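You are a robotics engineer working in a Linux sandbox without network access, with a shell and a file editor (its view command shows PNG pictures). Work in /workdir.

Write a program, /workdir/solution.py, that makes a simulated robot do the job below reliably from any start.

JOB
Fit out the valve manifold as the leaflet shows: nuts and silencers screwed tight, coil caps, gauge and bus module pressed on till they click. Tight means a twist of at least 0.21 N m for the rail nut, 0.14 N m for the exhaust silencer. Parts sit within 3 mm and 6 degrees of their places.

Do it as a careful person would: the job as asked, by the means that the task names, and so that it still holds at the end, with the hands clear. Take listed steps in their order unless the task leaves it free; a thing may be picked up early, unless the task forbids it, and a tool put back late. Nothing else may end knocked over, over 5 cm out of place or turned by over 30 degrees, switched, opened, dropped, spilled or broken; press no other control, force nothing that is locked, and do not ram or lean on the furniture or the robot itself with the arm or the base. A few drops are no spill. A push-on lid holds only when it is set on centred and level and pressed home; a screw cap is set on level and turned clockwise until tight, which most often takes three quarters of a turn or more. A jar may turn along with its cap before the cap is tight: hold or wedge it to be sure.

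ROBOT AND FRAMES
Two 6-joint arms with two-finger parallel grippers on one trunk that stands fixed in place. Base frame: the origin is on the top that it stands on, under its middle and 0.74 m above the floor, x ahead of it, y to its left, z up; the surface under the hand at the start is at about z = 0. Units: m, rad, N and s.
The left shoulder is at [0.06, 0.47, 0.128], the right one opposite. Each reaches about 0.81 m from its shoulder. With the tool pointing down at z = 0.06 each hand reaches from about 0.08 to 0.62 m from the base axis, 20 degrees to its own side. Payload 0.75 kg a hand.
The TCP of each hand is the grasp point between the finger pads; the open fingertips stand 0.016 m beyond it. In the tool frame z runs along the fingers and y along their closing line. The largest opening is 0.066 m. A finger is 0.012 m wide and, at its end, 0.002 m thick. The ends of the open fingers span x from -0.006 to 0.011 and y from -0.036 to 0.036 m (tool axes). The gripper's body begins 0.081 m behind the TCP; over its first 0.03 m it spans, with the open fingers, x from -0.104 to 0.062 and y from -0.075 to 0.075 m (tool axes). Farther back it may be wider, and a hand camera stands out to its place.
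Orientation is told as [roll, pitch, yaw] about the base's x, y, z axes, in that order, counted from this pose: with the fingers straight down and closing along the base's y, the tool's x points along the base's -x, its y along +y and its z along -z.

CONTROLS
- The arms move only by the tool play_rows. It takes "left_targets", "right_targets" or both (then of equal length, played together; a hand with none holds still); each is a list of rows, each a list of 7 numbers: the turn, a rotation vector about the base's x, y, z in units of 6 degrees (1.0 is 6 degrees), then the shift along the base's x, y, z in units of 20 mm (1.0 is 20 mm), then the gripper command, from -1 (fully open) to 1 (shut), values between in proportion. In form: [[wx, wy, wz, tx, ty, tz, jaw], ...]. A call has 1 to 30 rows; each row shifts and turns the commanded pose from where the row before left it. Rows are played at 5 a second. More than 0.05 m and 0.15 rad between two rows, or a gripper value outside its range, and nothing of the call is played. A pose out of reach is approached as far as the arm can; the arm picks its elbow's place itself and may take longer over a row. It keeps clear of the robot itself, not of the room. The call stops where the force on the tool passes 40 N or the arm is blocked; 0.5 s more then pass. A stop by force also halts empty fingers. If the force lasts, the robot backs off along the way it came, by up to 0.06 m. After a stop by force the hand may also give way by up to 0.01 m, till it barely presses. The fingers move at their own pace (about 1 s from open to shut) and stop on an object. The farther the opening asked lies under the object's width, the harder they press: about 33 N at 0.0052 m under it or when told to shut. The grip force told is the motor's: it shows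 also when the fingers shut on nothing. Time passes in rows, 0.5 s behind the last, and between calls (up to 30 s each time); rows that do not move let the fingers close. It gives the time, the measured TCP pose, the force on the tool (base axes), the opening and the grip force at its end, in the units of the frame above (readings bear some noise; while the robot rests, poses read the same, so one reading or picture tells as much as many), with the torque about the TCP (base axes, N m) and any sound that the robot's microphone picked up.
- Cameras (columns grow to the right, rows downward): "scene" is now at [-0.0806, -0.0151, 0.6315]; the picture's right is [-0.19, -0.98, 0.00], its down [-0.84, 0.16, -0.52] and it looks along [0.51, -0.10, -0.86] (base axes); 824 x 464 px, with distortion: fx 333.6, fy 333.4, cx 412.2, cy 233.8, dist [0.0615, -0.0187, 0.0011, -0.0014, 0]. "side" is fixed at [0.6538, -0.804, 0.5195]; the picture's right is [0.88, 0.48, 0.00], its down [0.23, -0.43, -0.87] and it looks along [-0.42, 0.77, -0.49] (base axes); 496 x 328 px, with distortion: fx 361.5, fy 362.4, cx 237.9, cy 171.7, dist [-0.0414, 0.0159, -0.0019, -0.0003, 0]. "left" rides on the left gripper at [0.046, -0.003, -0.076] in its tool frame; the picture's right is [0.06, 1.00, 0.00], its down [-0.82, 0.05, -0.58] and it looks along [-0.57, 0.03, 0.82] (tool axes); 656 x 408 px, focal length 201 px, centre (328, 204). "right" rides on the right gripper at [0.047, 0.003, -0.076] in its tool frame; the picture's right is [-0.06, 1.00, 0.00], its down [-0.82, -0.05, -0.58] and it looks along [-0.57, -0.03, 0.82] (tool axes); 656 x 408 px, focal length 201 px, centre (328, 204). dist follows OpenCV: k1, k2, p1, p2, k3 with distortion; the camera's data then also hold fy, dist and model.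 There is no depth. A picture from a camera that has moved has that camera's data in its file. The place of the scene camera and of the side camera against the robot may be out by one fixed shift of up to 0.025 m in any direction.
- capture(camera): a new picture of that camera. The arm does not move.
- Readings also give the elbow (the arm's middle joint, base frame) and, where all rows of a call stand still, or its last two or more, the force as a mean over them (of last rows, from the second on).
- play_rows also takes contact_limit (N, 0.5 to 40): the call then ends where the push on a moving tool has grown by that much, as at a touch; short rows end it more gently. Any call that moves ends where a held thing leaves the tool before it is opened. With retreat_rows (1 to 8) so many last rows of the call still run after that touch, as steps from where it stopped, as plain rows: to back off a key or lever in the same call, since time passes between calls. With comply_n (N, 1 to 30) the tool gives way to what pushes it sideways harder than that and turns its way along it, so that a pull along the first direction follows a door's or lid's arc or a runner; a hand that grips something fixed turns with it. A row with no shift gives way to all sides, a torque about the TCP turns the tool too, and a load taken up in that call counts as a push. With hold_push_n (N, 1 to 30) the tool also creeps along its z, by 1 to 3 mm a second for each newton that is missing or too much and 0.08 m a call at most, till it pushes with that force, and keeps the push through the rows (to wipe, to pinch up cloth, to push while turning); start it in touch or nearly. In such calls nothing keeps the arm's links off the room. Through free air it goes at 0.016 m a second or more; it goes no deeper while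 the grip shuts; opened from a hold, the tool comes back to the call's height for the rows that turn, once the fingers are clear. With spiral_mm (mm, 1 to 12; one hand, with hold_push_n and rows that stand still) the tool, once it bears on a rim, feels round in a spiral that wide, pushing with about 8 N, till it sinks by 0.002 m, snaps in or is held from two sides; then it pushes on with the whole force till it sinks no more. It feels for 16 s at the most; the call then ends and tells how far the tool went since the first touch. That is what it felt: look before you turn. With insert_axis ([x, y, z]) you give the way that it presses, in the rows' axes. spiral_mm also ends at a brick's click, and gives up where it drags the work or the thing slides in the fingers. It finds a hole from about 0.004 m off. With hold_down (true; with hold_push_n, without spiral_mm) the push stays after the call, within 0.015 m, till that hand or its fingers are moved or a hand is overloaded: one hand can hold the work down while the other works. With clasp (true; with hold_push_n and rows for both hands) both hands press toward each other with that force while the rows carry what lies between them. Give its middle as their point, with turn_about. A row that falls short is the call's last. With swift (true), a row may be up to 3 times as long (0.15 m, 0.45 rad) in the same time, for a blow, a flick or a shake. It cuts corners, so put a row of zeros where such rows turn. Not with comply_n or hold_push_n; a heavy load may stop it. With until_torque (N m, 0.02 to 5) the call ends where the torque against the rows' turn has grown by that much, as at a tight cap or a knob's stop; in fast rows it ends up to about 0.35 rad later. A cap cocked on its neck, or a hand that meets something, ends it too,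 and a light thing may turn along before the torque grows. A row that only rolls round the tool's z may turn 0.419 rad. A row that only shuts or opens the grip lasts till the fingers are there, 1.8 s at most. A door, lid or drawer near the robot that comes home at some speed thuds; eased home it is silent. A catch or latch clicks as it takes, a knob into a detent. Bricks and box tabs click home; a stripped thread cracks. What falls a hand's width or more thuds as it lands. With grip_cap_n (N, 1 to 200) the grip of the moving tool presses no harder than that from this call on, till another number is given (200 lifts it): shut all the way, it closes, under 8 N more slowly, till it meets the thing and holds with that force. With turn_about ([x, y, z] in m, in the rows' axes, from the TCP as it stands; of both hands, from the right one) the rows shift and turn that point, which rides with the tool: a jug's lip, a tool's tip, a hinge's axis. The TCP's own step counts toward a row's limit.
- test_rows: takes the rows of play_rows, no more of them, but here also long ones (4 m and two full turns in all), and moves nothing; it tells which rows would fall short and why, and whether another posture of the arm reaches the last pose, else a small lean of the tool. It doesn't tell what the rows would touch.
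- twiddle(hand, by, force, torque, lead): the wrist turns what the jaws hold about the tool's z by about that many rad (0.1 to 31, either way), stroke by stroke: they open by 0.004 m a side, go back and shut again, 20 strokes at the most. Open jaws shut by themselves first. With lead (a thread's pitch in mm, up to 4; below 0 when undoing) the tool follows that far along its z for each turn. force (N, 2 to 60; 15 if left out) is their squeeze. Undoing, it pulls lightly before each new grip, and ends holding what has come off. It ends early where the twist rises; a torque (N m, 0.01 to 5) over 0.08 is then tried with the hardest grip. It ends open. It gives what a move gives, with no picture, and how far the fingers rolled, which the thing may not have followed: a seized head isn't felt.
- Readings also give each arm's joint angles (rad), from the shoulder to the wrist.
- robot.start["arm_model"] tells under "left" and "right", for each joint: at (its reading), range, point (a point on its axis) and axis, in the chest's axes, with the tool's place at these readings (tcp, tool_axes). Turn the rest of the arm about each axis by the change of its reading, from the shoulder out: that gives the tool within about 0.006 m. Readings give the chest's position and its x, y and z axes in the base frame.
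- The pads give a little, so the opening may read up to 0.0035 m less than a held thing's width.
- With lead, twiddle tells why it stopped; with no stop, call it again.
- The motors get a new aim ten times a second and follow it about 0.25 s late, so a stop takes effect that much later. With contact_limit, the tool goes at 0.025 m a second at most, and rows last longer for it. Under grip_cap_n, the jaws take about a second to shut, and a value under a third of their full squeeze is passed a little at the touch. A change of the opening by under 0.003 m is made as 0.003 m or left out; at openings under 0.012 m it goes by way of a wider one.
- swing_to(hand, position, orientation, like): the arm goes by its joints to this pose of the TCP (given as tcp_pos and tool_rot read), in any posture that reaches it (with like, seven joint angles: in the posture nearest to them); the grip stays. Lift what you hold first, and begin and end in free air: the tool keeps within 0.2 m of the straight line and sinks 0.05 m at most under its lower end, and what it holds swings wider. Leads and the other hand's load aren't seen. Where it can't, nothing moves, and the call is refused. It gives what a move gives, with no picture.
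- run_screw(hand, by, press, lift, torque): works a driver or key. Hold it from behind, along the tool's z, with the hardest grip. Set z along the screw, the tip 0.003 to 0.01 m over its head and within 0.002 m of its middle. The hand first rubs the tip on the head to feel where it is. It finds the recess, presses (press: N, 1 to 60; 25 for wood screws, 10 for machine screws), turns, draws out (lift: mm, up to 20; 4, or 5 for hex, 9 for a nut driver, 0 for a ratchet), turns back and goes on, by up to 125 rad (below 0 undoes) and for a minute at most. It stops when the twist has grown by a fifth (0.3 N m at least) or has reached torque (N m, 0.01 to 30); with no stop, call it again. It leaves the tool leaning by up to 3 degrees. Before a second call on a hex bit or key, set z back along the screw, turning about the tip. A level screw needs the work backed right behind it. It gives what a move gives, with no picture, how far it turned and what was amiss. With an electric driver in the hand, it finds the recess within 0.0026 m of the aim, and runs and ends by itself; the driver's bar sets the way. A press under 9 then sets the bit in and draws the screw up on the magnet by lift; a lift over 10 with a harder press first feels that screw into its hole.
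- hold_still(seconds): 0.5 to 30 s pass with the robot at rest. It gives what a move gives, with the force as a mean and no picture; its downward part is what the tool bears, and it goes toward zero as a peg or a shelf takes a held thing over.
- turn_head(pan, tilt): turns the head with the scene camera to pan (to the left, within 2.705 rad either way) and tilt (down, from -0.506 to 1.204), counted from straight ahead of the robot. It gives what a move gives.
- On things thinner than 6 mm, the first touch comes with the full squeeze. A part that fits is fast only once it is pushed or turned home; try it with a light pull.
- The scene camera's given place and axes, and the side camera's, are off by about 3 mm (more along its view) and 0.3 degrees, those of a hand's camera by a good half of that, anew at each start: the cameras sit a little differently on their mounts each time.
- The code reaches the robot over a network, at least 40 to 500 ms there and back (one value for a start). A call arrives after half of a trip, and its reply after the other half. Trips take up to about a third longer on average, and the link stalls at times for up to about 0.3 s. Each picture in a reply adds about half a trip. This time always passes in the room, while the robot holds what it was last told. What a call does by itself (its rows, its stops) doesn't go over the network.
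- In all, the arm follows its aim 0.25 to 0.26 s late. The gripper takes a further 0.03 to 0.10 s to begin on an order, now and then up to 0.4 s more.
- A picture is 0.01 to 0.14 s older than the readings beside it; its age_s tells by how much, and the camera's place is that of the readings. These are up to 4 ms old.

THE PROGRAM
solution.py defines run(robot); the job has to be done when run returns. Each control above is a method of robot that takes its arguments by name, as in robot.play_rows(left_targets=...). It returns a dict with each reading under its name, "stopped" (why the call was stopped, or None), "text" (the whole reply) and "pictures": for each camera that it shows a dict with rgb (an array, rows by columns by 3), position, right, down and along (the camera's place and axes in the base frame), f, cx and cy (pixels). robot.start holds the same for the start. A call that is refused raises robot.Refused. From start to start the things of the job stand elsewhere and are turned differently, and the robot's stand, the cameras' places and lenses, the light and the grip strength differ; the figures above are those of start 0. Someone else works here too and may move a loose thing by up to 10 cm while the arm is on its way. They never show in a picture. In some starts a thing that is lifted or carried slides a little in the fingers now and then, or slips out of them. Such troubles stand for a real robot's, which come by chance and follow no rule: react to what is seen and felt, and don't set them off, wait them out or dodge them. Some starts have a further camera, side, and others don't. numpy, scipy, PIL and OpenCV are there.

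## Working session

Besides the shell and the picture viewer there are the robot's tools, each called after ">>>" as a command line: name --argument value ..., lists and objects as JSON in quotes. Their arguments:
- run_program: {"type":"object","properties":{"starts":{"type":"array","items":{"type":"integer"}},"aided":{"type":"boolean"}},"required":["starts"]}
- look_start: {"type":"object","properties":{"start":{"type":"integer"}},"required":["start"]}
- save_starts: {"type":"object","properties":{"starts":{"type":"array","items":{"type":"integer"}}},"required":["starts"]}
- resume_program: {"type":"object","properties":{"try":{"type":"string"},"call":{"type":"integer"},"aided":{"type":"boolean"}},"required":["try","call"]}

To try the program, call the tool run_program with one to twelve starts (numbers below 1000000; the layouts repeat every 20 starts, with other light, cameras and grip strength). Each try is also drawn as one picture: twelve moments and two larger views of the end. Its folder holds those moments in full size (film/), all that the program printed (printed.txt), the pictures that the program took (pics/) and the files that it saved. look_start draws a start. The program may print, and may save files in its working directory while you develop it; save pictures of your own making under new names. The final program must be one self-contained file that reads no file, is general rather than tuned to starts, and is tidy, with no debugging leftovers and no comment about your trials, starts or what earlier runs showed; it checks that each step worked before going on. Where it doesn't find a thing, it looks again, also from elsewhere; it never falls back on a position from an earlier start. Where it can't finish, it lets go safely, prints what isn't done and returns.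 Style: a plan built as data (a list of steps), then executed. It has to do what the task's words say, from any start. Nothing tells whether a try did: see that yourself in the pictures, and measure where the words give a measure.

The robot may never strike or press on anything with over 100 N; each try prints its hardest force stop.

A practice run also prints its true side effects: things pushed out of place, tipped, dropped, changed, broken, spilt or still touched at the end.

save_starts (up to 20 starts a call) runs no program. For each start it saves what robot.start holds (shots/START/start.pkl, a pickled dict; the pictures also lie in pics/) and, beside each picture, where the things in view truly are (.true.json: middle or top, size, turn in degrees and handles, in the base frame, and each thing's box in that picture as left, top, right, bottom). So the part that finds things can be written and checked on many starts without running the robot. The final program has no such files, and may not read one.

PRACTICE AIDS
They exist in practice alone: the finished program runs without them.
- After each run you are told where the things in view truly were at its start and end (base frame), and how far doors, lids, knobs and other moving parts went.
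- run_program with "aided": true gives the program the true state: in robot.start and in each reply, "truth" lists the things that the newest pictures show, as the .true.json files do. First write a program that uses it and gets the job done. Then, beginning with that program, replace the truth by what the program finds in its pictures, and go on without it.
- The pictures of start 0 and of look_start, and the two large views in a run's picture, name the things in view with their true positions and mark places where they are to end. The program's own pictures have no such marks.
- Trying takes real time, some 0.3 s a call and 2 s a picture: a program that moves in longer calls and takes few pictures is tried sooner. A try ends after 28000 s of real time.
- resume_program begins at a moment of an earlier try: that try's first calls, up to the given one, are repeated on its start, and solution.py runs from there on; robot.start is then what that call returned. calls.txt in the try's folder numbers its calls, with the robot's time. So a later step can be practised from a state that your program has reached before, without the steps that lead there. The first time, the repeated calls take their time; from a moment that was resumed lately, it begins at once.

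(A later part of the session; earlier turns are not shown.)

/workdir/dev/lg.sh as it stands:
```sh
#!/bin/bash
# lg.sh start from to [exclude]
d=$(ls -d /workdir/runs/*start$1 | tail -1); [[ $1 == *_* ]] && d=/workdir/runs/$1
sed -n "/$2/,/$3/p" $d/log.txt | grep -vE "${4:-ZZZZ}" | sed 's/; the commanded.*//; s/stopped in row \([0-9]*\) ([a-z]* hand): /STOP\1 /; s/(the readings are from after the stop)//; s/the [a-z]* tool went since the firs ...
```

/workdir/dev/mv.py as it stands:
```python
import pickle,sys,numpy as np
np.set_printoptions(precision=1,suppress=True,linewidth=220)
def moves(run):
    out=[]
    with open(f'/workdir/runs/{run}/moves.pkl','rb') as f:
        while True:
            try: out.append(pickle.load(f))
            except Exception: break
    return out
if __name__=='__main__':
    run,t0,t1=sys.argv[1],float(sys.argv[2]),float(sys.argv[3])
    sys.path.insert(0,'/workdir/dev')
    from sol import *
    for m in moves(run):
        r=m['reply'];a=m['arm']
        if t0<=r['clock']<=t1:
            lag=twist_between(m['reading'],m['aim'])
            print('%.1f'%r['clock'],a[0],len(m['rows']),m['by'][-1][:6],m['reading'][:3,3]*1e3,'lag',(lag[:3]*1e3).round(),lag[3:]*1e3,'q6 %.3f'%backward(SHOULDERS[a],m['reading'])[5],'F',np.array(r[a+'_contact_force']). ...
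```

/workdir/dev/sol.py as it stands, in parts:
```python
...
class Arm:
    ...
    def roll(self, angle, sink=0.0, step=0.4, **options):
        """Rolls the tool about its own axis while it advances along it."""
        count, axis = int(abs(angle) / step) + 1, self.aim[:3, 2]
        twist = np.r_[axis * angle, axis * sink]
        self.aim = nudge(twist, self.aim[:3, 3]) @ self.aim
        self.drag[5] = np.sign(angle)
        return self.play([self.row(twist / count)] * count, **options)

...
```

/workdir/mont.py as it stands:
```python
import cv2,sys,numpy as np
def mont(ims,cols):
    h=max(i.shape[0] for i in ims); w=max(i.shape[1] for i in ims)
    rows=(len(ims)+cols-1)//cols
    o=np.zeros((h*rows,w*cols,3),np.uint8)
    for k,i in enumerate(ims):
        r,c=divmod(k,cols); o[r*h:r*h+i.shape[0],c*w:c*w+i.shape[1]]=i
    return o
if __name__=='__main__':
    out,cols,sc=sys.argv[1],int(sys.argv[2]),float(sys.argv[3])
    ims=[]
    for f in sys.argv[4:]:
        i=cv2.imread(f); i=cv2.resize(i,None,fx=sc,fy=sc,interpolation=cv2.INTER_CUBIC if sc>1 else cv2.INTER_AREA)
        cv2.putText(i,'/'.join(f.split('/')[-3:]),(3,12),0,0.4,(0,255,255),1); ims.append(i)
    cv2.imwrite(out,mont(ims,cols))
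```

```bash
cd /workdir && for s in 72 79 69 66; do echo "#### $s"; grep -E "===== (rail|exh)|stroke|seen|placed" runs/011_start$s/log.txt | sed -n '/===== [re]/,$p' | sed 's/  */ /g; s/\[ /[/g; s/ \]/]/g; s/ r\[[^]]*\]//' | paste -sd' ' | sed 's/ seen/\nseen/g; s/=====/\n=====/g; s/ placed/\nplaced/g' | head -$([ $s -gt 70 ] && echo 16 || echo 22) | cut -c1-200; done; grep -E "===== (rail|exh)|stroke|seen|placed" runs/011_start65/log.txt | tail -18| sed 's/  */ /g; s/\[ /[/g; s/ \]/]/g; s/ r\[[^]]*\]//'
```

```text
#### 72

===== rail nut 0 
seen 0.72 t[0.1 -0.3 8.] ecc [0.5 0.2 16.4] ([0.252, 0.122, 0.089], 86.0, 0, [0.081, 0.097])  stroke 0 turned 4.69 lag 0.009 
seen 0.74 t[0.1 -0.1 8.1] ecc [-0.5 0.5 18.2] ([0.252, 0.122, 0.089], 175.0, 0, [0.081, 0.097])  stroke 1 turned 4.69 lag 0.007 
seen 0.73 t[0.2 -0.2 7.] ecc [0.6 -0.3 15.7] ([0.252, 0.122, 0.089], -95.0, 0, [0.081, 0.097])  stroke 2 turned 4.69 lag 0.012 
seen 0.73 t[0.2 -0.2 6.2] ecc [-0.2 0.3 17.7] ([0.252, 0.122, 0.088], -6.0, 0, [0.08, 0.096])  stroke 3 turned 4.68 lag 0.012 
seen 0.73 t[0.3 -0.3 5.4] ecc [0.2 0.5 16.6] ([0.252, 0.122, 0.087], 85.0, 0, [0.079, 0.095])  stroke 4 turned 4.69 lag 0.011 
seen 0.73 t[0. -0.3 4.4] ecc [0.3 -0.4 16.8] ([0.252, 0.122, 0.086], 174.0, 0, [0.078, 0.094])  stroke 5 turned 4.68 lag 0.014 
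seen 0.73 t[0.4 -0.2 3.3] ecc [-0.2 0.3 19.1] ([0.252, 0.122, 0.085], -96.0, 0, [0.077, 0.093])  stroke 6 turned 4.68 lag 0.010 
seen 0.73 t[0.3 -0.3 2.3] ecc [0.8 0.3 17.2] ([0.252, 0.122, 0.084], -6.0, 0, [0.076, 0.092])  stroke 7 turned 4.68 lag 0.011 
seen 0.74 t[0.2 -0.3 1.5] ecc [-0.2 -0.2 15.4] ([0.252, 0.122, 0.083], 85.0, 0, [0.075, 0.091])  stroke 8 turned 4.68 lag 0.014 
seen 0.78 t[0.5 -0.1 0.5] ecc [0.9 -0.5 18.2] ([0.252, 0.122, 0.082], 174.0, 0, [0.074, 0.09])  stroke 9 turned 2.87 lag 0.000 
seen 0.80 t[0.1 -0.3 0.1] ecc [0.4 1.4 18.4] ([0.252, 0.122, 0.081], -4.0, 0, [0.073, 0.089])  stroke 10 turned 0.85 lag 0.000 
seen 0.79 t[0.3 -0.4 -0.1] ecc [0.4 -0.1 18.7] ([0.252, 0.122, 0.081], -67.0, 0, [0.073, 0.089])  stroke 11 turned 0.61 lag 0.000 
placed 0.80 t[0.1 -0.3 0.5] ([0.252, 0.122, 0.081], -94.0, 0, [0.073, 0.089]) [252.4 123.8 73.7] 
===== rail nut 0 
#### 79

===== rail nut 0 
seen 0.73 t[0.4 -0.2 8.] ecc [0.1 0. 18.3] ([0.202, 0.122, 0.089], 53.0, 0, [0.081, 0.097])  stroke 0 turned 4.69 lag 0.014 
seen 0.74 t[0.3 -0.2 6.8] ecc [0.5 -0.5 17.1] ([0.202, 0.122, 0.089], 145.0, 0, [0.081, 0.097])  stroke 1 turned 4.68 lag 0.016 
seen 0.73 t[0.3 0.1 6.2] ecc [-0.2 -0.4 18.6] ([0.202, 0.122, 0.088], -124.0, 0, [0.08, 0.096])  stroke 2 turned 4.69 lag 0.012 
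seen 0.73 t[0.2 -0.2 4.9] ecc [1. -0.1 17.7] ([0.202, 0.122, 0.087], -33.0, 0, [0.079, 0.095])  stroke 3 turned 4.68 lag 0.011 
seen 0.72 t[0.4 -0.3 4.3] ecc [0.7 -0.5 18.1] ([0.202, 0.122, 0.086], 55.0, 0, [0.078, 0.094])  stroke 4 turned 4.68 lag 0.016 
seen 0.73 t[0.3 -0.3 3.1] ecc [0.5 -0. 17.2] ([0.202, 0.122, 0.085], 146.0, 0, [0.077, 0.093])  stroke 5 turned 4.68 lag 0.012 
seen 0.72 t[0.2 -0.2 2.7] ecc [0.7 -0.1 17.7] ([0.202, 0.122, 0.084], -125.0, 0, [0.076, 0.092])  stroke 6 turned 4.68 lag 0.015 
seen 0.73 t[0.2 -0.1 1.4] ecc [-0.3 0.4 19.6] ([0.202, 0.122, 0.083], -35.0, 0, [0.075, 0.091])  stroke 7 turned 4.68 lag 0.017 
seen 0.77 t[0.4 -0.1 0.8] ecc [0.1 0. 17.2] ([0.202, 0.122, 0.082], 57.0, 0, [0.074, 0.09])  stroke 8 turned 2.20 lag 0.000 
seen 0.80 t[0.5 -0.3 -0.2] ecc [-1.1 -0.3 18.6] ([0.202, 0.122, 0.082], -85.0, 0, [0.074, 0.09])  stroke 9 turned 1.10 lag 0.000 
seen 0.78 t[0.3 -0.3 -0.1] ecc [-0.4 0.7 20.7] ([0.202, 0.122, 0.081], -140.0, 0, [0.073, 0.089])  stroke 10 turned 0.88 lag 0.000 
placed 0.78 t[0. -0.2 0.2] ([0.202, 0.122, 0.081], -171.0, 0, [0.073, 0.089]) [205.5 117. 74.1] 
===== rail nut 0 
seen 0.04 t[0.3 0.2 8.5] ecc [5.1 1.7 17.1] ([0.178, -0.3, 0.014], 79.0, 90, [-0.004, 0.031])  stroke 0 turned 0.17 lag 0.000 
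#### 69

===== exhaust silencer 0 
seen 0.87 t[-0.2 0. 3.1] ecc [0.2 0.6 36.6] ([0.377, 0.055, 0.046], -105.0, 0, [0.023, 0.07])  stroke 0 turned 4.69 lag 0.011 
seen 0.85 t[-0.1 -0.3 1.9] ecc [-0.2 -0.1 37.] ([0.377, 0.055, 0.045], -41.0, 0, [0.022, 0.069])  stroke 1 turned 4.69 lag 0.011 
seen 0.87 t[-0.2 0.1 1.6] ecc [-1.4 1.1 37.4] ([0.377, 0.055, 0.045], 51.0, 0, [0.021, 0.068])  stroke 2 turned 4.69 lag 0.014 
seen 0.83 t[0.1 0.1 2.1] ecc [-0.2 -0.4 33.8] ([0.377, 0.055, 0.044], 147.0, 0, [0.021, 0.068])  stroke 3 turned 4.69 lag 0.013 
seen 0.84 t[0.1 -0.3 1.] ecc [-0.4 0.6 34.4] ([0.377, 0.055, 0.044], -96.0, 0, [0.02, 0.067])  stroke 4 turned 4.69 lag 0.010 
seen 0.83 t[-0.2 0. 1.1] ecc [0.6 0.1 32.9] ([0.377, 0.055, 0.043], 20.0, 0, [0.019, 0.066])  stroke 5 turned 2.84 lag 0.000 
seen 0.85 t[0.2 -0.1 0.2] ecc [-0.5 0.3 35.5] ([0.377, 0.055, 0.043], -104.0, 0, [0.019, 0.066])  stroke 6 turned 1.39 lag 0.000 
seen 0.92 t[-0.2 0. 0.5] ecc [-0.9 4. 37.6] ([0.377, 0.055, 0.043], -105.0, 0, [0.019, 0.066])  stroke 7 turned 0.28 lag 0.000 
seen 0.84 t[0.1 -0. 0.4] ecc [0. -0.3 36.8] ([0.377, 0.055, 0.043], -95.0, 0, [0.019, 0.066])  stroke 8 turned 0.67 lag 0.000 
seen 0.92 t[-0.2 0.1 0.6] ecc [0.9 4.1 37.2] ([0.377, 0.055, 0.043], -103.0, 0, [0.019, 0.066])  stroke 9 turned 0.11 lag 0.000 
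placed 0.91 t[-0.5 0.5 -0.2] ([0.377, 0.055, 0.043], -102.0, 0, [0.019, 0.066]) [373.1 54.2 17.6] 
===== exhaust silencer 0 
===== exhaust silencer 1 
seen 0.96 t[0.7 -0.7 1.5] ecc [-0.3 -0.1 38.] ([0.377, -0.01, 0.046], -6.0, 0, [0.023, 0.07])  stroke 0 turned 4.68 lag 0.012 
seen 0.97 t[-0.2 -0.5 2.8] ecc [0.3 -0.2 35.7] ([0.377, -0.01, 0.046], 85.0, 0, [0.022, 0.069])  stroke 1 turned 4.68 lag 0.015 
seen 0.97 t[-0. -0.5 2.1] ecc [-0.7 -0.6 33.8] ([0.377, -0.01, 0.045], -159.0, 0, [0.021, 0.068])  stroke 2 turned 4.69 lag 0.009 
seen 0.97 t[0.1 -0.3 1.3] ecc [-1.8 0.3 40.3] ([0.377, -0.01, 0.044], -47.0, 0, [0.021, 0.068])  stroke 3 turned 4.69 lag 0.011 
seen 0.97 t[0.2 -0.4 0.8] ecc [-0.1 -0.2 36.3] ([0.377, -0.01, 0.044], 45.0, 0, [0.02, 0.067])  stroke 4 turned 4.69 lag 0.015 
seen 0.96 t[-0.1 -0.6 -0.1] ecc [-1.2 -0.6 37.4] ([0.377, -0.01, 0.043], 133.0, 0, [0.019, 0.066])  stroke 5 turned 2.66 lag 0.000 
placed 0.90 t[-0.3 -0.1 -1.2] ([0.377, -0.01, 0.043], 1.0, 0, [0.019, 0.066]) [372.5 -11.1 17.9] 
#### 66

===== exhaust silencer 0 
seen 0.96 t[0.2 -0.6 4.] ecc [-1.2 -0.2 43.5] ([0.377, 0.005, 0.046], -68.0, 0, [0.023, 0.07])  stroke 0 turned 4.69 lag 0.020 
seen 0.96 t[-0. -0.6 3.3] ecc [-0.1 -0.5 39.7] ([0.377, 0.005, 0.046], 24.0, 0, [0.022, 0.069])  stroke 1 turned 4.69 lag 0.019 
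seen 0.96 t[0.1 -0.5 2.6] ecc [-0.4 -0.3 38.6] ([0.377, 0.005, 0.045], 115.0, 0, [0.021, 0.068])  stroke 2 turned 4.69 lag 0.006 
seen 0.95 t[0.1 -0.5 1.8] ecc [0.1 -0.3 35.8] ([0.377, 0.005, 0.044], -154.0, 0, [0.021, 0.068])  stroke 3 turned 4.68 lag 0.006 
seen 0.95 t[-0.1 -0.4 1.] ecc [-1.1 0.3 38.8] ([0.377, 0.005, 0.044], -46.0, 0, [0.02, 0.067])  stroke 4 turned 4.68 lag 0.014 
seen 0.96 t[0.1 -0.5 -0.1] ecc [-0.7 -0.1 38.3] ([0.377, 0.005, 0.043], 46.0, 0, [0.019, 0.066])  stroke 5 turned 2.92 lag 0.000 
seen 0.95 t[-0.2 -0.4 -0.5] ecc [0.2 0.6 37.9] ([0.377, 0.005, 0.043], -71.0, 0, [0.019, 0.066])  stroke 6 turned 0.25 lag 0.000 
placed 0.93 t[-0.4 -0.9 -0.3] ([0.377, 0.005, 0.043], -64.0, 0, [0.019, 0.066]) [375.5 3.3 18.8] 
===== exhaust silencer 0 
seen 0.97 t[0. -0.3 3.5] ecc [-0.1 0.4 42.] ([0.377, -0.06, 0.046], -9.0, 0, [0.023, 0.07])  stroke 0 turned 4.68 lag 0.018 
seen 0.97 t[-0. -0.6 2.9] ecc [0.9 -0.6 38.1] ([0.377, -0.06, 0.046], 83.0, 0, [0.022, 0.069])  stroke 1 turned 4.68 lag 0.014 
seen 0.93 t[-0.2 -0.5 2.2] ecc [0.8 -1.7 37.3] ([0.377, -0.06, 0.045], 175.0, 0, [0.021, 0.068])  stroke 2 turned 4.68 lag 0.017 
seen 0.97 t[-0.1 -0.5 1.8] ecc [-0.9 0.6 40.5] ([0.377, -0.06, 0.044], -90.0, 0, [0.021, 0.068])  stroke 3 turned 4.68 lag 0.021 
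seen 0.95 t[-0.2 -0.5 1.1] ecc [-2.1 1.3 38.8] ([0.377, -0.06, 0.044], 1.0, 0, [0.02, 0.067])  stroke 4 turned 4.68 lag 0.022 
seen 0.96 t[-0.3 -0.6 0.3] ecc [0.2 -1.4 38.4] ([0.377, -0.06, 0.043], 92.0, 0, [0.019, 0.066])  stroke 5 turned 2.56 lag 0.000 
seen 0.97 t[0.2 -0.6 0.1] ecc [-1.9 1. 38.9] ([0.377, -0.06, 0.043], -9.0, 0, [0.019, 0.066])  stroke 6 turned 1.55 lag 0.000 
seen 0.96 t[-0. -0.6 0.2] ecc [-0.7 2.4 41.1] ([0.377, -0.06, 0.043], -9.0, 0, [0.019, 0.066])  stroke 7 turned 0.25 lag 0.000 
placed 0.92 t[-0.5 -1.1 0.] ([0.377, -0.06, 0.043], -3.0, 0, [0.019, 0.066]) [375.3 -61.8 19.] 
placed 0.81 t[-1. -0.3 -0.8] None [376.7 147.8 28.]
===== rail nut 0
 seen 0.69 t[0.3 -0.1 8.4] ecc [-0.8 -0.1 19.4] ([0.252, -0.022, 0.089], -65.0, 0, [0.081, 0.097])
 stroke 0 turned 4.68 lag 0.019
 seen 0.68 t[0.2 -0.2 7.4] ecc [0.4 0.3 20.2] ([0.252, -0.022, 0.089], 26.0, 0, [0.081, 0.097])
 stroke 1 turned 4.69 lag 0.019
 seen 0.68 t[-0. -0.1 6.6] ecc [-1.7 1.3 19.1] ([0.252, -0.022, 0.088], 115.0, 0, [0.08, 0.096])
 stroke 2 turned 4.69 lag 0.015
 seen 0.69 t[0.3 -0.2 5.8] ecc [0.6 0.5 18.8] ([0.252, -0.022, 0.087], -154.0, 0, [0.079, 0.095])
 stroke 3 turned 4.67 lag 0.030
 seen 0.69 t[0.1 -0.2 4.5] ecc [0.7 -0. 19.8] ([0.252, -0.022, 0.086], -64.0, 0, [0.078, 0.094])
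 stroke 4 turned 3.55 lag 0.000
 seen 0.66 t[0.2 -0. 4.] ecc [-0. -0.7 19.2] ([0.252, -0.022, 0.085], 79.0, 0, [0.077, 0.093])
 stroke 5 turned 0.13 lag 0.000
 seen 0.68 t[0.2 -0.2 3.7] ecc [0. 0.1 19.8] ([0.252, -0.022, 0.085], 63.0, 0, [0.077, 0.093])
 stroke 6 turned 2.53 lag 0.000
 placed 0.81 t[-0.3 -0. 3.4] ([0.252, -0.022, 0.085], -60.0, 0, [0.077, 0.093]) [254.5 -17.1 72.5]
 placed 0.83 t[-0.2 -0.2 1.2] ([0.28, 0.185, 0.072], 1.0, 1, [0.059, 0.084]) [280.1 190.2 56.5]
 placed 0.46 t[-8.1 2.4 -3.5] ([0.281, 0.15, 0.073], -91.0, 2, [0.06, 0.086]) [280.8 155.6 56.8]
```

```bash
cd /workdir && python dev/mv.py 011_start69 459 486 | cut -c1-150; echo; python dev/mv.py 011_start69 176 199 | cut -c1-150 | grep -v " do "; echo; python dev/mv.py 011_start65 578 605 | cut -c1-150| grep -v " do "; echo;  python dev/mv.py 011_start79 407 432 | cut -c1-150| grep -v " do "
```

```text
460.5 r 1 set_ja [374.1  -6.3  59.1] lag [ 14. -11.   4.] [0.6 2.7 7.3] q6 -2.336 F [-14. -22.  -0.] M [ 43. -20.   1.] op 19.4 
463.0 r 12 roll [374.6  -5.9  59.3] lag [   20.    71. -2031.] [0.2 2.3 6.2] q6 0.328 F [5. 8. 3.] M [-14.   5. -18.] op 19.6 stopped in row 9 (ri
464.1 r 1 roll [374.5  -5.9  59.3] lag [  0.   0. -41.] [ 0.1 -0.   0. ] q6 0.302 F [-13. -19.  -8.] M [ 63. -18. -12.] op 19.4 
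465.6 r 3 do [374.5  -5.9  59.3] lag [  2.   2. -41.] [ 0.1 -0.   0. ] q6 0.303 F [-11. -17.  -8.] M [ 62. -18. -11.] op 19.4 
466.7 r 1 roll [374.5  -5.8  59.2] lag [  2.   2. -56.] [ 0.1 -0.1  0.1] q6 0.303 F [13. 19.  6.] M [-31.  29.  11.] op 19.4 
468.2 r 3 do [374.5  -5.8  59.2] lag [  2.   2. -56.] [ 0.1 -0.1  0.1] q6 0.303 F [13. 18.  4.] M [-30.  21.  12.] op 19.4 
469.3 r 1 roll [374.5  -5.9  59.3] lag [  0.   4. -68.] [ 0.1 -0.   0. ] q6 0.306 F [5. 6. 1.] M [ 7. 11. 18.] op 19.4 
470.9 r 3 do [374.5  -5.9  59.3] lag [  1.   4. -66.] [ 0.1 -0.   0. ] q6 0.308 F [5. 7. 1.] M [-10.  17.  18.] op 19.4 
471.9 r 1 roll [374.4  -5.9  59.3] lag [  2.   3. -68.] [ 0.2 -0.   0. ] q6 0.321 F [3. 2. 0.] M [26. -9. 25.] op 19.4 
473.4 r 3 do [374.4  -5.9  59.3] lag [  2.   3. -67.] [ 0.2 -0.   0. ] q6 0.322 F [ 3.  3. -2.] M [ 5.  9. 19.] op 19.4 
474.5 r 1 roll [374.4  -5.9  59.3] lag [  2.   3. -71.] [ 0.2 -0.   0. ] q6 0.334 F [5. 8. 2.] M [ 4. 10. 23.] op 19.4 
476.1 r 3 do [374.4  -5.9  59.3] lag [  2.   3. -70.] [ 0.2 -0.   0. ] q6 0.335 F [6. 7. 2.] M [-15.  25.  25.] op 19.4 
477.1 r 1 roll [374.4  -6.   59.2] lag [  2.   4. -72.] [0.2 0.1 0.1] q6 0.348 F [13. 19.  6.] M [-23.  27.  28.] op 19.4 
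478.6 r 3 do [374.3  -6.   59.3] lag [  0.   3. -67.] [0.3 0.1 0. ] q6 0.352 F [13. 18.  6.] M [-31.  33.  25.] op 19.4 
479.8 r 1 roll [374.3  -6.1  59.2] lag [  0.   4. -72.] [0.3 0.2 0.1] q6 0.377 F [14. 21.  6.] M [-27.  32.  32.] op 19.4 
481.3 r 3 do [374.3  -6.1  59.2] lag [  0.   4. -72.] [0.3 0.2 0.1] q6 0.377 F [14. 18.  4.] M [-26.  29.  27.] op 19.4 
482.5 r 1 roll [373.9  -6.   59.1] lag [  4.   6. -70.] [0.7 0.1 0.2] q6 0.412 F [6. 8. 2.] M [-25.  20.  31.] op 19.4 
484.0 r 3 do [373.9  -6.   59.1] lag [  4.   6. -68.] [0.7 0.1 0.2] q6 0.414 F [6. 8. 2.] M [-29.  20.  32.] op 19.4 
485.1 r 1 roll [373.9  -6.   59.1] lag [  4.   7. -73.] [0.7 0.1 0.2] q6 0.439 F [6. 6. 1.] M [-16.  24.  30.] op 19.4 

177.4 l 12 roll [375.6  60.6  49.4] lag [   12.    19. -1864.] [-0.6 -8.9  4. ] q6 0.497 F [-2.  5. 11.] M [-18. -27. -36.] op 17.9 stopped in row 9 (
178.4 l 1 roll [375.5  60.6  49.4] lag [  0.   0. -24.] [0.1 0.  0. ] q6 0.488 F [ 6. -4. 11.] M [ 56.  48. -21.] op 17.7 
181.1 l 1 roll [375.5  60.7  49.4] lag [  3.  -1. -32.] [ 0.1 -0.1  0. ] q6 0.496 F [-0.  2.  9.] M [62.  3.  1.] op 17.7 
183.6 l 1 roll [375.6  60.7  49.4] lag [  5.  -0. -40.] [ 0.  -0.1  0. ] q6 0.504 F [ 2. -1. 11.] M [59. 35.  9.] op 17.5 
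186.2 l 1 roll [375.8  61.   49.5] lag [  3.   0. -27.] [-0.2 -0.4 -0.1] q6 0.532 F [-17.  26.  -2.] M [-21. -34.  -5.] op 17.2 
188.8 l 1 roll [375.9  61.1  49.4] lag [  3.   1. -30.] [-0.3 -0.5  0. ] q6 0.544 F [-3.  8.  6.] M [ 48. -16.  -5.] op 17.0 
191.4 l 1 roll [376.2  61.   49.4] lag [  3.  -0. -33.] [-0.6 -0.4 -0. ] q6 0.557 F [-5.  9.  7.] M [ 40. -18.  -5.] op 16.8 
194.0 l 1 roll [376.5  61.2  49.4] lag [  3.   1. -33.] [-0.9 -0.6 -0. ] q6 0.587 F [-3.  7.  6.] M [ 45. -13.  -5.] op 16.5 
196.6 l 1 roll [376.7  61.5  49.4] lag [  4.  -0. -33.] [-1.1 -0.9 -0. ] q6 0.618 F [0. 3. 8.] M [59. -5.  6.] op 16.2 

580.8 l 12 roll [246.2 -22.3 102.1] lag [ -158.   -91. -2175.] [-0.5 -2.3  0.4] q6 0.176 F [  6. -17.   8.] M [ 37.  -8. -17.] op 26.3 stopped in row 
581.6 l 1 roll [246.2 -22.3 102.1] lag [ -1.   1. -22.] [0. 0. 0.] q6 0.168 F [-2.  1. -0.] M [ -2. -28.   2.] op 26.3 
583.7 l 1 roll [246.2 -22.3 102.1] lag [ -3.   2. -33.] [0. 0. 0.] q6 0.172 F [-2.  5. -0.] M [-20. -31.  22.] op 26.3 
585.7 l 1 roll [246.2 -22.3 102.1] lag [ -2.   1. -36.] [0. 0. 0.] q6 0.185 F [  7. -19.  11.] M [53. -9. 34.] op 26.3 
587.8 l 1 roll [246.2 -22.3 102.1] lag [ -1.  -0. -46.] [0. 0. 0.] q6 0.190 F [-4.  7. -0.] M [-17. -18.  35.] op 26.3 
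589.8 l 1 roll [246.2 -22.2 102.1] lag [ -2.  -1. -47.] [ 0.  -0.1  0. ] q6 0.205 F [-4.  9. -1.] M [-20. -21.  41.] op 26.3 
591.8 l 1 roll [246.2 -22.1 102.1] lag [ -3.  -0. -50.] [ 0.  -0.2  0. ] q6 0.216 F [-4. 10.  0.] M [-16. -29.  44.] op 26.3 
593.9 l 1 roll [246.3 -22.  102.1] lag [ -3.  -3. -50.] [-0.1 -0.3  0. ] q6 0.247 F [  4. -14.   8.] M [ 31. -27.  45.] op 26.3 
595.9 l 1 roll [246.3 -21.8 102.1] lag [ -3.  -3. -52.] [-0.1 -0.5  0. ] q6 0.276 F [  7. -18.   9.] M [ 22. -27.  41.] op 26.4 
598.0 l 1 roll [246.2 -21.5 102.3] lag [ -1.  -3. -52.] [ 0.  -0.8 -0.2] q6 0.306 F [  6. -17.  10.] M [ 52. -18.  37.] op 26.5 
600.0 l 1 roll [246.2 -21.1 102.3] lag [ -3.  -3. -50.] [ 0.  -1.2 -0.2] q6 0.338 F [ 3. -8.  6.] M [ -3. -34.  48.] op 26.5 
602.2 l 1 set_ja [246.2 -21.1 102.4] lag [  1.  -3. -20.] [ 0.  -1.2 -0.3] q6 0.368 F [-5. 12. -4.] M [-24. -16.   2.] op 37.4 
603.7 l 4 follow [246.5 -21.  161. ] lag [  6.  -3. -14.] [ 0.5 -0.6 -1.5] q6 0.349 F [-8. 19. -8.] M [-20. -12.   2.] op 37.4 

407.8 l 1 set_ja [211.9 124.2  91.8] lag [-3. -3. -1.] [ 1.   0.5 -0.1] q6 -2.341 F [-6. 11.  2.] M [-24. -16.  -3.] op 26.8 
409.2 l 12 roll [208.3 124.   91. ] lag [-192. -153. 2443.] [ 4.7  0.8 -0.2] q6 -1.462 F [-1.  1. -6.] M [31. 27. -5.] op 26.0 stopped in row 3 (le
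410.0 l 1 roll [208.3 124.   91. ] lag [  3.   0. -22.] [-0.  0.  0.] q6 -1.467 F [-3.  1. -2.] M [ 9. -7.  0.] op 26.0 
412.0 l 1 roll [208.3 124.   91. ] lag [  3.   1. -29.] [-0.  0.  0.] q6 -1.460 F [-3.  0. -0.] M [-21. -16.   9.] op 26.0 
414.0 l 1 roll [208.2 124.   91. ] lag [  2.   2. -29.] [0.1 0.  0. ] q6 -1.447 F [-2.  0.  0.] M [-35. -16.   9.] op 26.0 
416.0 l 1 roll [208.2 124.1  91. ] lag [  2.   1. -27.] [ 0.1 -0.1  0. ] q6 -1.429 F [-2.  1.  0.] M [-36. -19.   8.] op 26.0 
418.0 l 1 roll [208.2 124.2  91. ] lag [  3.  -0. -24.] [ 0.1 -0.2  0. ] q6 -1.409 F [-3. -0. -0.] M [-32. -17.   9.] op 26.0 
420.0 l 1 roll [208.1 124.2  91. ] lag [  2.   1. -25.] [ 0.2 -0.2  0. ] q6 -1.396 F [-2.  1.  1.] M [ -9. -10.   7.] op 26.0 
421.9 l 1 roll [208.1 124.3  91. ] lag [  0.  -0. -25.] [ 0.2 -0.3  0. ] q6 -1.366 F [-4.  4. -1.] M [-26.  -8.   7.] op 26.0 
423.9 l 1 roll [208.1 124.4  91. ] lag [  1.   1. -28.] [ 0.2 -0.4  0. ] q6 -1.339 F [-2.  3.  2.] M [-28.  -5.   9.] op 26.0 
425.9 l 1 roll [208.1 124.5  91. ] lag [  1.   0. -49.] [ 0.2 -0.5  0. ] q6 -1.329 F [-4.  4. -1.] M [-25. -22.  40.] op 26.0 
427.9 l 1 roll [207.6 124.6  91.1] lag [  1.  -2. -37.] [ 0.7 -0.6 -0.1] q6 -1.287 F [-4.  2.  2.] M [-24. -26.  28.] op 25.8 
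430.1 l 1 set_ja [209.5 123.5  91. ] lag [  5.   5. -20.] [-1.2  0.5  0. ] q6 -1.272 F [ 1. -6.  2.] M [26. 16.  9.] op 37.8 
431.5 l 4 follow [212.1 121.8 141.7] lag [-23.  -7. -12.] [-0.9 -0.7 11.3] q6 -1.288 F [-0.  0. -9.] M [-34.  -3.  -3.] op 37.8 
```

```bash
cd /workdir
dev/lg.sh 65 "===== coil cap" "ZZZ" "pic |hand sup" | tail -62
```

```text
 load sup 0.82 ext 51 change [0. 2.2 -0.1] [-1.8 0. -2.2]
617.5 l n1 [286.6 189.7 93.9] F [-13. 9. -2.] Mz 0.09 op 17.2/33
618.3 l n1 [287.2 190. 94.1] F [-6. 3. -6.] Mz 0.14 op 17.2/33
 load sup 0.86 ext 51 change [0. 0.8 0.1] [0.2 0. -0.5]
 hover r[-0. 0.7 0.2] t[-0.7 0.3 17.2] ([0.282, 0.185, 0.088], 0.0, 3, [0.075, 0.101])
620.4 l n6 [288.6 190.7 82.5] F [8. -1. 23.] Mz -0.24 op 17.3/33
 load sup 0.94 ext 50 change [0.3 -4.3 -0.4] [-1. -0.1 -0.4]
 down r[0.7 -4.2 0.7] t[-1.2 0. 6.4] ([0.284, 0.185, 0.077], 0.0, 10, [0.064, 0.091])
623.1 l n8 insert_axis=[0, 0, -1] hold_push_n=6 [288.4 190.7 82.] F [0. 1. 13.] Mz -0.03 op 17.2/33
 press6 r[0.7 -4.2 0.8] t[-1.2 0. 6.1] ([0.284, 0.185, 0.077], 0.0, 10, [0.064, 0.091])
625.3 l n8 insert_axis=[0, 0, -1] hold_push_n=12 [286.9 190.1 78.4] F [-1. 1. 17.] Mz -0.16 op 17.2/33
 press12 r[0.4 -4.4 0.5] t[0.5 0.5 2.5] ([0.284, 0.185, 0.077], 0.0, 10, [0.064, 0.091])
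627.6 l n8 insert_axis=[0, 0, -1] hold_push_n=18 [286.8 190. 78.1] F [1. 1. 22.] Mz -0.18 op 17.2/33
 press18 r[0.5 -4.5 0.5] t[0.6 0.7 2.2] ([0.284, 0.185, 0.077], 0.0, 10, [0.064, 0.091])
629.8 l n8 insert_axis=[0, 0, -1] hold_push_n=26 [286.6 189.9 77.3] F [2. 2. 30.] Mz -0.24 op 17.2/33
 press26 r[0.9 -4.6 0.3] t[0.8 0.9 1.5] ([0.284, 0.185, 0.077], 0.0, 10, [0.064, 0.091])
 load sup 0.83 ext 51 change [0.2 -1.7 -0.3] [-0.2 -0.2 -0.6]
 pressed r[0.5 -6.3 0.4] t[0.8 0.5 1.9] ([0.282, 0.185, 0.073], 0.0, 11, [0.059, 0.087])
631.0 l n1 [286.5 190.3 76.8] F [7. -0. 32.] Mz -0.25 op 17.3/33
632.0 l n1 [286.9 186.5 75.6] F [2. -1. 25.] Mz -0.10 op 27.9/0
633.4 l n4 [284.9 190.7 98.3] F [-1. 1. -8.] Mz 0.11 op 28.3/0
 placed 0.83 r[0.2 3.7 1.] t[-0.2 -0.2 1.2] ([0.28, 0.185, 0.072], 1.0, 1, [0.059, 0.084]) [280.1 190.2 56.5]
===== coil cap 0
641.4 l n29 [360.8 448.2 242.8] F [12. -1. 6.] Mz -0.03 op 28.3/0
644.3 r n11 [404.5 -200. 78.1] F [4. 1. 5.] Mz 0.12 op 30.0/0
 check coil cap 0.94 d=0.16 [402.1 -198.1 -1.5] moved [1.9 0.8 0.] lean 0
 check coil cap 0.89 d=0.20 [284.6 -218.1 -1.6] moved [-0.8 1.4 -0.1] lean 0
 check exhaust silencer 0.66 d=0.20 [389.8 -62.2 -1.4] moved [2.7 1.2 0.1] lean 0
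646.7 r n6 [404.6 -197.9 19.1] F [4. 2. 6.] Mz 0.02 op 30.0/0
647.5 r n1 [405.4 -199.2 17.5] F [-18. -10. 1.] Mz -0.10 op 30.0/0
 pick miss [-0.6 -0.4 -0.9] cost 3.5
648.7 r n1 [406.2 -198.9 17.3] F [-13. -7. 2.] Mz -0.11 op 17.2/33
653.1 r n18 [279.7 152.7 100.7] F [12. 25. 3.] Mz 0.03 op 17.2/33
 load sup 0.93 ext 44 change [-0. -0.4 0.] [0.6 0. -0.4]
654.5 r n1 [280.1 151.4 84.6] F [2. 7. 6.] Mz 0.11 op 17.2/33
655.3 r n1 [281.6 152.6 88.6] F [-1. -2. -8.] Mz -0.08 op 17.2/34
656.1 r n1 [281.7 152. 92.3] F [15. 32. 1.] Mz 0.07 op 17.2/33
657.0 r n1 [280.1 151.4 91.] F [15. 33. 2.] Mz 0.14 op 17.2/33
 load sup 0.87 ext 43 change [0. 0.6 -0.1] [-0.8 -0. 0.3]
658.1 r n1 [280.2 151.2 95.7] F [-12. -29. -4.] Mz -0.05 op 17.2/33
658.9 r n1 [280.2 152.5 93.] F [-12. -30. -4.] Mz 0.01 op 17.2/33
659.7 r n1 [281.4 152.7 91.4] F [-0. 2. 5.] Mz 0.05 op 17.2/33
660.5 r n1 [281.2 151. 93.2] F [-8. -18. -6.] Mz -0.09 op 17.2/33
 hover r[-0.3 -0.4 0.2] t[1.5 0.3 17.3] ([0.279, 0.151, 0.086], -90.0, 2, [0.073, 0.099])
662.3 r n6 [280.9 154.3 80.9] F [7. 10. 14.] Mz 0.06 op 17.4/33
 load sup 0.90 ext 50 change [0.1 -3.7 0.1] [0.7 0. 0.2]
 down r[-0.1 -2.9 -0.1] t[-2.9 0.1 5.3] ([0.28, 0.154, 0.077], -90.0, 8, [0.063, 0.091])
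664.9 r n8 insert_axis=[0, 0, -1] hold_push_n=6 [280.9 154.3 80.5] F [5. 7. 14.] Mz 0.07 op 17.2/33
 press6 r[0. -2.8 -0.1] t[-2.9 0.2 4.9] ([0.28, 0.154, 0.077], -90.0, 8, [0.063, 0.091])
667.1 r n8 insert_axis=[0, 0, -1] hold_push_n=12 [280.9 154.5 77.] F [5. 7. 16.] Mz 0.08 op 17.2/33
 press12 r[0.3 -2.7 0.1] t[-3.2 0.2 1.4] ([0.28, 0.154, 0.077], -90.0, 8, [0.063, 0.091])
669.3 r n8 insert_axis=[0, 0, -1] hold_push_n=18 [281. 154.8 76.7] F [4. 3. 23.] Mz 0.13 op 17.2/33
 press18 r[0.4 -2.3 0.1] t[-3.6 0.4 1.2] ([0.28, 0.154, 0.077], -90.0, 8, [0.063, 0.091])
671.5 r n8 insert_axis=[0, 0, -1] hold_push_n=26 [281.1 156.4 74.5] F [2. -3. 30.] Mz 0.16 op 17.4/33
 press26 r[0.6 -1.1 -0.1] t[-5.6 0.5 -0.9] ([0.28, 0.154, 0.077], -90.0, 8, [0.063, 0.091])
 load sup 0.72 ext 57 change [-0.1 -1.1 0.2] [-0.3 0. 0.2]
 pressed r[0.6 -2.2 -0.4] t[-5.4 0.6 -1.2] ([0.28, 0.155, 0.073], -90.0, 14, [0.059, 0.088])
672.8 r n1 [281.2 156.6 73.9] F [3. 1. 30.] Mz 0.34 op 17.2/33
673.9 r n1 [284.3 156.6 74.6] F [3. -2. 26.] Mz 0.52 op 23.7/2
675.3 r n4 [283.2 152.4 76.] F [3. 8. -7.] Mz -0.18 op 22.6/0
 placed 0.46 r[2.1 1.4 -0.4] t[-8.1 2.4 -3.5] ([0.281, 0.15, 0.073], -91.0, 2, [0.06, 0.086]) [280.8 155.6 56.8]
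680.6 r n21 [356.3 -452.2 235.9] F [15. 2. 5.] Mz -0.04 op 23.1/0
```

```bash
cd /workdir && dev/lg.sh 78 "found" "stroke 0" "hand sup" | head -70; echo; dev/lg.sh 66 "===== gauge" "ZZZ" "hand sup"; grep "gauge" runs/011_start66/log.txt | head -5; cat dev/show.py
```

```text
 found bus module 0.88 [96.3 169.5 0.1] lean 0
 found blue valve 0.83 [497.3 318. 0.] lean 0
 found blue valve 0.83 [345.5 397.9 0.] lean 0
 found blue valve 0.82 [394.7 237. 0.1] lean 0
 found green valve 0.90 [514. 230.1 0.] lean 0
 found green valve 0.89 [184.5 -8.5 0.1] lean 0
 found blanking plate 0.77 [667. 319.1 0.] lean 0
 found rail nut 0.68 [336.9 296.2 0.1] lean 0
 found rail nut 0.68 [184.1 367.9 0.1] lean 0
 found exhaust silencer 0.91 [197.5 -452.9 0.1] lean 0
 found exhaust silencer 0.82 [231.2 -94.2 0.1] lean 0
 found gauge 0.87 [459.6 -342.5 0.] lean 0
 found coil cap 0.82 [231.1 -23.4 0.1] lean 0
 found coil cap 0.79 [156.1 -197.3 0.1] lean 0
 found coil cap 0.79 [365. -200.3 0.1] lean 0
 found coil cap 0.79 [426.9 -181.8 0.1] lean 0
 found coil cap 0.78 [444.3 -285.8 0.1] lean 0
 found clamp rail 0.71 [487.9 -43.1 0.] lean 0
===== exhaust silencer 0
72.6 r n15 [231.4 -93.5 80.7] F [2. 3. 6.] Mz 0.05 op 38.1/0
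 pic 12 cpu 13
 check exhaust silencer 0.48 d=0.14 [232. -94.3 -0.5] moved [0.2 -0. 0.1] lean 0
 check green valve 0.96 d=0.16 [185.2 -8.1 -0.5] moved [0.1 0.5 0.1] lean 1
 check coil cap 0.91 d=0.16 [232.2 -22.9 -0.7] moved [0.5 0.6 -0.1] lean 0
 check coil cap 0.91 d=0.18 [156.6 -198.1 -1.] moved [-0.1 -0.8 -0.5] lean 1
TROUBLE the exhaust silencer is not where it was
===== exhaust silencer 1
 stopover 1.812196275400027 [378.6 -112.5 18.5]
77.5 r n15 [198.6 -452.1 79.3] F [2. 0. 7.] Mz 0.04 op 38.1/0
 pic 13 cpu 14
 check exhaust silencer 0.91 d=0.14 [198. -453. -0.6] moved [-0.4 -0.1 -0.1] lean 0
79.2 r n4 [198.8 -452.8 37.7] F [2. -1. 8.] Mz -0.01 op 38.1/0
80.1 r n1 [199.8 -452.8 37.3] F [1. 2. -9.] Mz -0.04 op 38.1/0
 pick miss [-0.1 -0.2 -0.8] cost 1.8
81.3 r n1 [201.2 -452.7 38.1] F [2. 2. -0.] Mz -0.05 op 19.4/33
85.8 r n19 [380.1 -112.3 78.4] F [3. 4. 6.] Mz 0.05 op 19.4/32
 load sup 1.00 ext 76 change [-0.2 0.2 0.] [1.2 -0. -0.1]
 pic 14 cpu 14
87.0 r n1 [381.1 -110.5 73.2] F [5. 4. 6.] Mz 0.01 op 19.4/33
87.8 r n1 [381.1 -112.1 73.1] F [20. 19. 0.] Mz 0.04 op 19.4/34
88.7 r n1 [380.9 -112.3 73.8] F [-2. -3. -8.] Mz -0.13 op 19.4/33
89.5 r n1 [380.5 -111.7 74.] F [-13. -14. -2.] Mz 0.04 op 19.4/33
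 load sup 1.00 ext 76 change [0. -0. 0.1] [0. 0.1 -0.3]
 pic 15 cpu 14
90.6 r n1 [380.9 -111. 75.] F [-18. -17. -3.] Mz -0.06 op 19.4/33
92.5 r n6 [382.1 -110.2 65.4] F [11. 10. 22.] Mz 0.09 op 19.4/33
 down r[0.5 0.7 0.3] t[-1.8 1.4 9.2]
93.5 r n1 [382.5 -110.8 55.4] F [4. 4. 6.] Mz 0.05 op 30.4/0
94.9 r n4 [383.9 -110.4 100.1] F [-2. -3. -9.] Mz -0.02 op 30.4/0
 pic 16 cpu 14
 check exhaust silencer 0.62 d=0.14 [371.2 -114.9 28.1] moved [-8.5 -4.5 -0.] lean 1
 check coil cap 0.84 d=0.19 [364.9 -199.7 -0.4] moved [-0.5 0.3 -0.2] lean 0
([0.371, -0.115, 0.047], 110.0, 22, [0.019, 0.074])
97.4 r n5 [371.2 -115. 107.7] F [15. 17. 0.] Mz -0.01 op 38.4/0
 pic 17 cpu 15
 check exhaust silencer 0.81 d=0.14 [365.9 -122.4 28.] moved [-5.3 -7.5 -0.] lean 1
 check coil cap 0.76 d=0.18 [364.9 -199.8 -0.7] moved [0.1 -0.1 -0.4] lean 0
 check coil cap 0.95 d=0.20 [427.3 -181.4 -0.3] moved [0.1 0.1 -0.2] lean 0
99.5 r n5 [367. -122.7 67.6] F [3. 4. 6.] Mz 0.06 op 38.4/0
100.5 r n1 [365.6 -123.7 65.7] F [13. 14. -2.] Mz 0.02 op 38.4/0
 pick miss [0.1 -0.8 -1.3] cost 0.0
101.7 r n1 [365.2 -124.3 66.5] F [12. 13. -0.] Mz 0.04 op 17.8/33
104.2 r n9 [377.3 -49.1 78.7] F [4. 4. 5.] Mz 0.04 op 17.8/33
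 load sup 0.70 ext 64 change [-0.5 -2.1 0.] [0.3 0.1 1.7]
 pic 18 cpu 15
105.5 r n1 [378.5 -47.3 74.9] F [-16. -21. -4.] Mz 0.00 op 17.8/33
106.3 r n1 [379.1 -46.2 75.6] F [-17. -22. -4.] Mz -0.01 op 17.8/33
 load sup 0.77 ext 63 change [-0.1 0.4 0.] [-0.7 0.2 1.2]
 pic 19 cpu 16
107.4 r n1 [379.2 -46.5 75.1] F [19. 23. 1.] Mz 0.04 op 17.8/33

===== gauge 0
 stopover 6.372549207921442 [397.5 -307.3 5.]
403.3 l n17 [362.3 448.5 247.1] F [15. -1. 6.] Mz 0.01 op 50.2/0
407.2 r n16 [340. -272.3 78.5] F [2. 2. 6.] Mz -0.03 op 59.0/0
 pic 43 cpu 40
 check gauge 0.47 d=0.15 [309.2 -263.1 20.2] moved [-21. 43.3 -0.1] lean 90
 check coil cap 0.73 d=0.18 [361.2 -171. -0.2] moved [-1.1 1.3 -0.2] lean 0
TROUBLE the gauge is not where it was
===== gauge 1
414.2 r n16 [359.4 -447.3 247.2] F [13. 3. 6.] Mz 0.00 op 59.0/0
 pic 44 cpu 44
 check coil cap 0.89 d=0.65 [82.3 -118.5 -0.] moved [0.1 -0. -0.] lean 0
 check coil cap 0.77 d=0.70 [248.6 -15.4 -0.] moved [-0. 0.1 -0.] lean 0
 check rail nut 0.63 d=0.70 [226.7 130. 0.4] moved [-0.7 0.4 -0.] lean 0
 check coil cap 0.91 d=0.72 [149.5 -280.3 -0.] moved [0.1 -0.1 -0.] lean 0
 check coil cap 0.27 d=0.73 [273.6 -102.7 -0.] moved [-11.4 29.9 -0.] lean 0
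 check blanking plate 0.81 d=0.74 [190.8 335.8 -0.] moved [0.1 -0. -0.] lean 0
 check blue valve 0.71 d=0.78 [299.7 329.4 -0.] moved [-0.1 0.2 -0.] lean 0
 check coil cap 0.82 d=0.78 [362.3 -172.3 -0.2] moved [1.1 -1.3 -0.] lean 0
 check blue valve 0.82 d=0.79 [362.3 257. -0.] moved [-0.1 -0.2 -0.] lean 0
 check clamp rail 0.81 d=0.81 [440. -8.6 0.] moved [-0.3 0.4 0.] lean 0
 check green valve 0.88 d=0.83 [279.4 452.7 -0.1] moved [0. -0.1 -0.] lean 0
 check rail nut 0.68 d=0.87 [497. 186.5 -0.] moved [-0.4 -0.2 -0.] lean 0
 check blue valve 0.80 d=0.93 [553.7 312.5 -0.] moved [-0.6 -0.5 -0.] lean 0
 check green valve 0.80 d=1.01 [641. 371.3 -0.] moved [-0.7 -0.4 -0.] lean 0
 found gauge 0.64 [344.3 -246.4 20.4] lean 90
 stopover 5.287956023019615 [397.5 -307.3 5.]
437.8 r n18 [341.6 -279.7 78.4] F [2. -1. 6.] Mz 0.20 op 53.1/0
 pic 45 cpu 63
 check gauge 0.47 d=0.15 [351.8 -253.3 20.4] moved [7.5 -7. -0.] lean 91
 check coil cap 0.87 d=0.20 [362. -170.5 -0.3] moved [0.8 0.5 -0.1] lean 0
 found coil cap 0.96 [336.2 -278.9 0.] lean 0
TROUBLE the gauge is not where it was
===== gauge 2
445.4 r n18 [360.6 -447. 248.4] F [-0. 2. -9.] Mz 0.01 op 53.1/0
 pic 46 cpu 66
 check coil cap 0.89 d=0.65 [82.3 -118.5 -0.] moved [0. -0. -0.] lean 0
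 check coil cap 0.79 d=0.70 [248.6 -15.4 -0.] moved [0. -0. -0.] lean 0
 check rail nut 0.63 d=0.70 [226.7 130. 0.4] moved [-0.7 0.5 -0.] lean 0
 check coil cap 0.91 d=0.72 [149.6 -280.3 -0.] moved [0.1 -0. -0.] lean 0
 check blanking plate 0.81 d=0.74 [190.8 335.8 -0.] moved [-0. -0. -0.] lean 0
 check blue valve 0.72 d=0.78 [299.7 329.4 -0.] moved [-0.1 -0. -0.] lean 0
 check coil cap 0.82 d=0.79 [362.5 -172.5 -0.3] moved [0.5 -2. -0.] lean 0
 check blue valve 0.82 d=0.79 [362.3 256.9 -0.1] moved [-0. -0. -0.] lean 0
 check coil cap 0.88 d=0.80 [336.1 -279.6 0.] moved [-0.1 -0.6 -0.] lean 0
 check clamp rail 0.81 d=0.81 [440. -8.6 0.] moved [-0. 0. 0.] lean 0
 check green valve 0.88 d=0.83 [279.4 452.8 -0.1] moved [0. 0. -0.] lean 0
 check rail nut 0.68 d=0.87 [497.1 186.5 -0.] moved [0. 0. -0.] lean 0
 check blue valve 0.80 d=0.93 [553.6 312.5 -0.1] moved [-0.1 -0. -0.] lean 1
 check green valve 0.80 d=1.01 [640.9 371.3 -0.1] moved [-0.1 -0. -0.] lean 0
TROUBLE none
  found gauge 0.64 [ 343.9 -246.    20.6] lean 90
  check gauge 0.64 d=0.21 [ 329.2 -305.7   20.5] moved [-14.7 -59.7  -0.1] lean 90
===== gauge 0
  check gauge 0.47 d=0.15 [ 309.2 -263.1   20.2] moved [-21.   43.3  -0.1] lean 90
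TROUBLE the gauge is not where it was
from vt import *
# show.py scale cols run:n[:x0,y0,x1,y1] ...
sc=float(sys.argv[1]);ims=[]
for a in sys.argv[3:]:
    a=a.split(':');raw=a[0].startswith('-');a[0]=a[0].lstrip('-')
    r=a[0] if '_' in a[0] else sorted(glob.glob(f'/workdir/runs/*_start{a[0]}'))[-1].split('/')[-1]
    for n in a[1].split(','):
        pic=kept(r,int(n));pl=pic.b.placed()
        if pic.d.get('load'): pic.riders=pic.riders[:2];pl.append((SH[pic.d['load']],pic.d['tool']@pic.d['hold']))
        ims.append(label(draw(pic,[] if raw else pl,sc,box=eval(a[2]) if len(a)>2 else None),pic.name))
sheet(ims,int(sys.argv[2]))
```

```bash
cd /workdir/dev && cat vt.py && python show.py 1 2 -78:12,16 -66:43,44 && echo ok
```

```text
import sys; sys.path[:0]=['/workdir','/workdir/dev']
import pickle,json,time
from sol import *
import sol,kin
from mont import mont
np.set_printoptions(precision=2,suppress=True,linewidth=200)
def draw(pic,placed,sc=2,tracked=None,box=None,gam=1):
    im=pic.rgb[:,:,::-1]
    if gam!=1: im=255*(im/255)**gam
    x0,y0,x1,y1=box or (0,0,*pic.size)
    im=cv2.warpAffine(im.astype('u1'),np.array([[sc,0,(0.5-x0)*sc-.5],[0,sc,(0.5-y0)*sc-.5]],float),(int((x1-x0)*sc),int((y1-y0)*sc)),flags=cv2.INTER_CUBIC)
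    if placed:
        line=outline(pic,placed,tracked if tracked is not None else range(len(placed)))
        for u in line.uv: cv2.circle(im,tuple(int(v) for v in (((u-[x0,y0]+.5)*sc-.5)*16).round()),12,(255,0,255),-1,cv2.LINE_AA,4)
    return im
def label(im,t): cv2.putText(im,str(t),(3,12),0,0.42,(0,255,255),1); return im
def free(r,t): return np.diag(np.r_[np.broadcast_to(r,3)*DEG,np.broadcast_to(t,3)*MM])
def oldpic(e):
    pic=Picture(e[5]); h=e[1]; tool=kin.tcp(e[4],h); pic.tool=tool; pic.mount=inverse(tool)@pic.pose
    pic.riders=fingers(inverse(pic.mount),e[4][h+'_opening']); return pic
import glob
def kept(f):
    d=pickle.load(open(f,'rb'));pic=Picture(d['data']);pic.pose=d['pose'];pic.riders=[(s,T) for s,T in zip(FINGERS.values(),d['riders'])];pic.d=d;pic.name=f.split('start')[1].replace('/k/',':')[:-4];return pic
def tags(pat): return [(f,pickle.load(open(f,'rb'))['tag']) for f in sorted(glob.glob(f'/workdir/runs/{pat}/k/*.pkl'))]
def sheet(ims,cols,out='a'):
    h=max(i.shape[0] for i in ims);w=max(i.shape[1] for i in ims);S=np.zeros((h*((len(ims)-1)//cols+1),w*cols,3),'u1')
    for k,i in enumerate(ims): S[k//cols*h:,k%cols*w:][:i.shape[0],:i.shape[1]]=i
    cv2.imwrite(f'/workdir/v/{out}.png',S)
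def tri(obs):
    A=0;b=0
    for pic,uv in obs:
        d=pic.pose[:3,:3]@pic.rays(np.array(uv,float))[0];P=np.eye(3)-np.outer(d,d);A=A+P;b=b+P@pic.pose[:3,3]
    p=np.linalg.solve(A,b);return p,[round(norm(pic.pixels(p)-uv),1) for pic,uv in obs]
KIND={k.name:k for k in KINDS}
def tpose(t): return pose(rot_z(t['yaw']*DEG),np.array(t['centre'])*[1,1,0])
SH={k.name:k.shape for k in KINDS}|{'L%d'%i:s for i,s in enumerate(LINKS)}|{'F%d'%i:s for i,s in FINGERS.items()}
def kept(run,n):
    f=glob.glob(f'/workdir/runs/{run}/k/{n:03d}.pkl')[0]
    d=pickle.load(open(f,'rb'));pic=Picture(d['data']);pic.pose=d['pose'];pic.riders=[(SH[s],T) for s,T in d['riders']];pic.d=d;pic.name=f.split('start')[1].replace('/k/',':')[:-4]
    b=Bench([],d['manifold'],d['manifold']@d['leaflet']);b.parts=[Part(KIND[n],T,sf,fi) for n,T,fi,sf in d['parts']];pic.b=b;return pic
sol.log=print;sol.keep=lambda *a:0
def kept(run,n=None):
    f=run if n is None else glob.glob(f'/workdir/runs/{run}/k/{n:03d}.pkl')[0]
    d=pickle.load(open(f,'rb'))
    b=Bench([],d['manifold'],d['manifold']@d['leaflet']);b.parts=[Part(KIND[n],T,sf,fi) for n,T,fi,sf in d['parts']]
    pic=Picture(d['data'],d['pose'],[(SH[s],T) for s,T in d['riders']],b.placed());pic.d=d;pic.name=f.split('start')[1].replace('/k/',':')[:-4];pic.b=b;return pic
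ok
```

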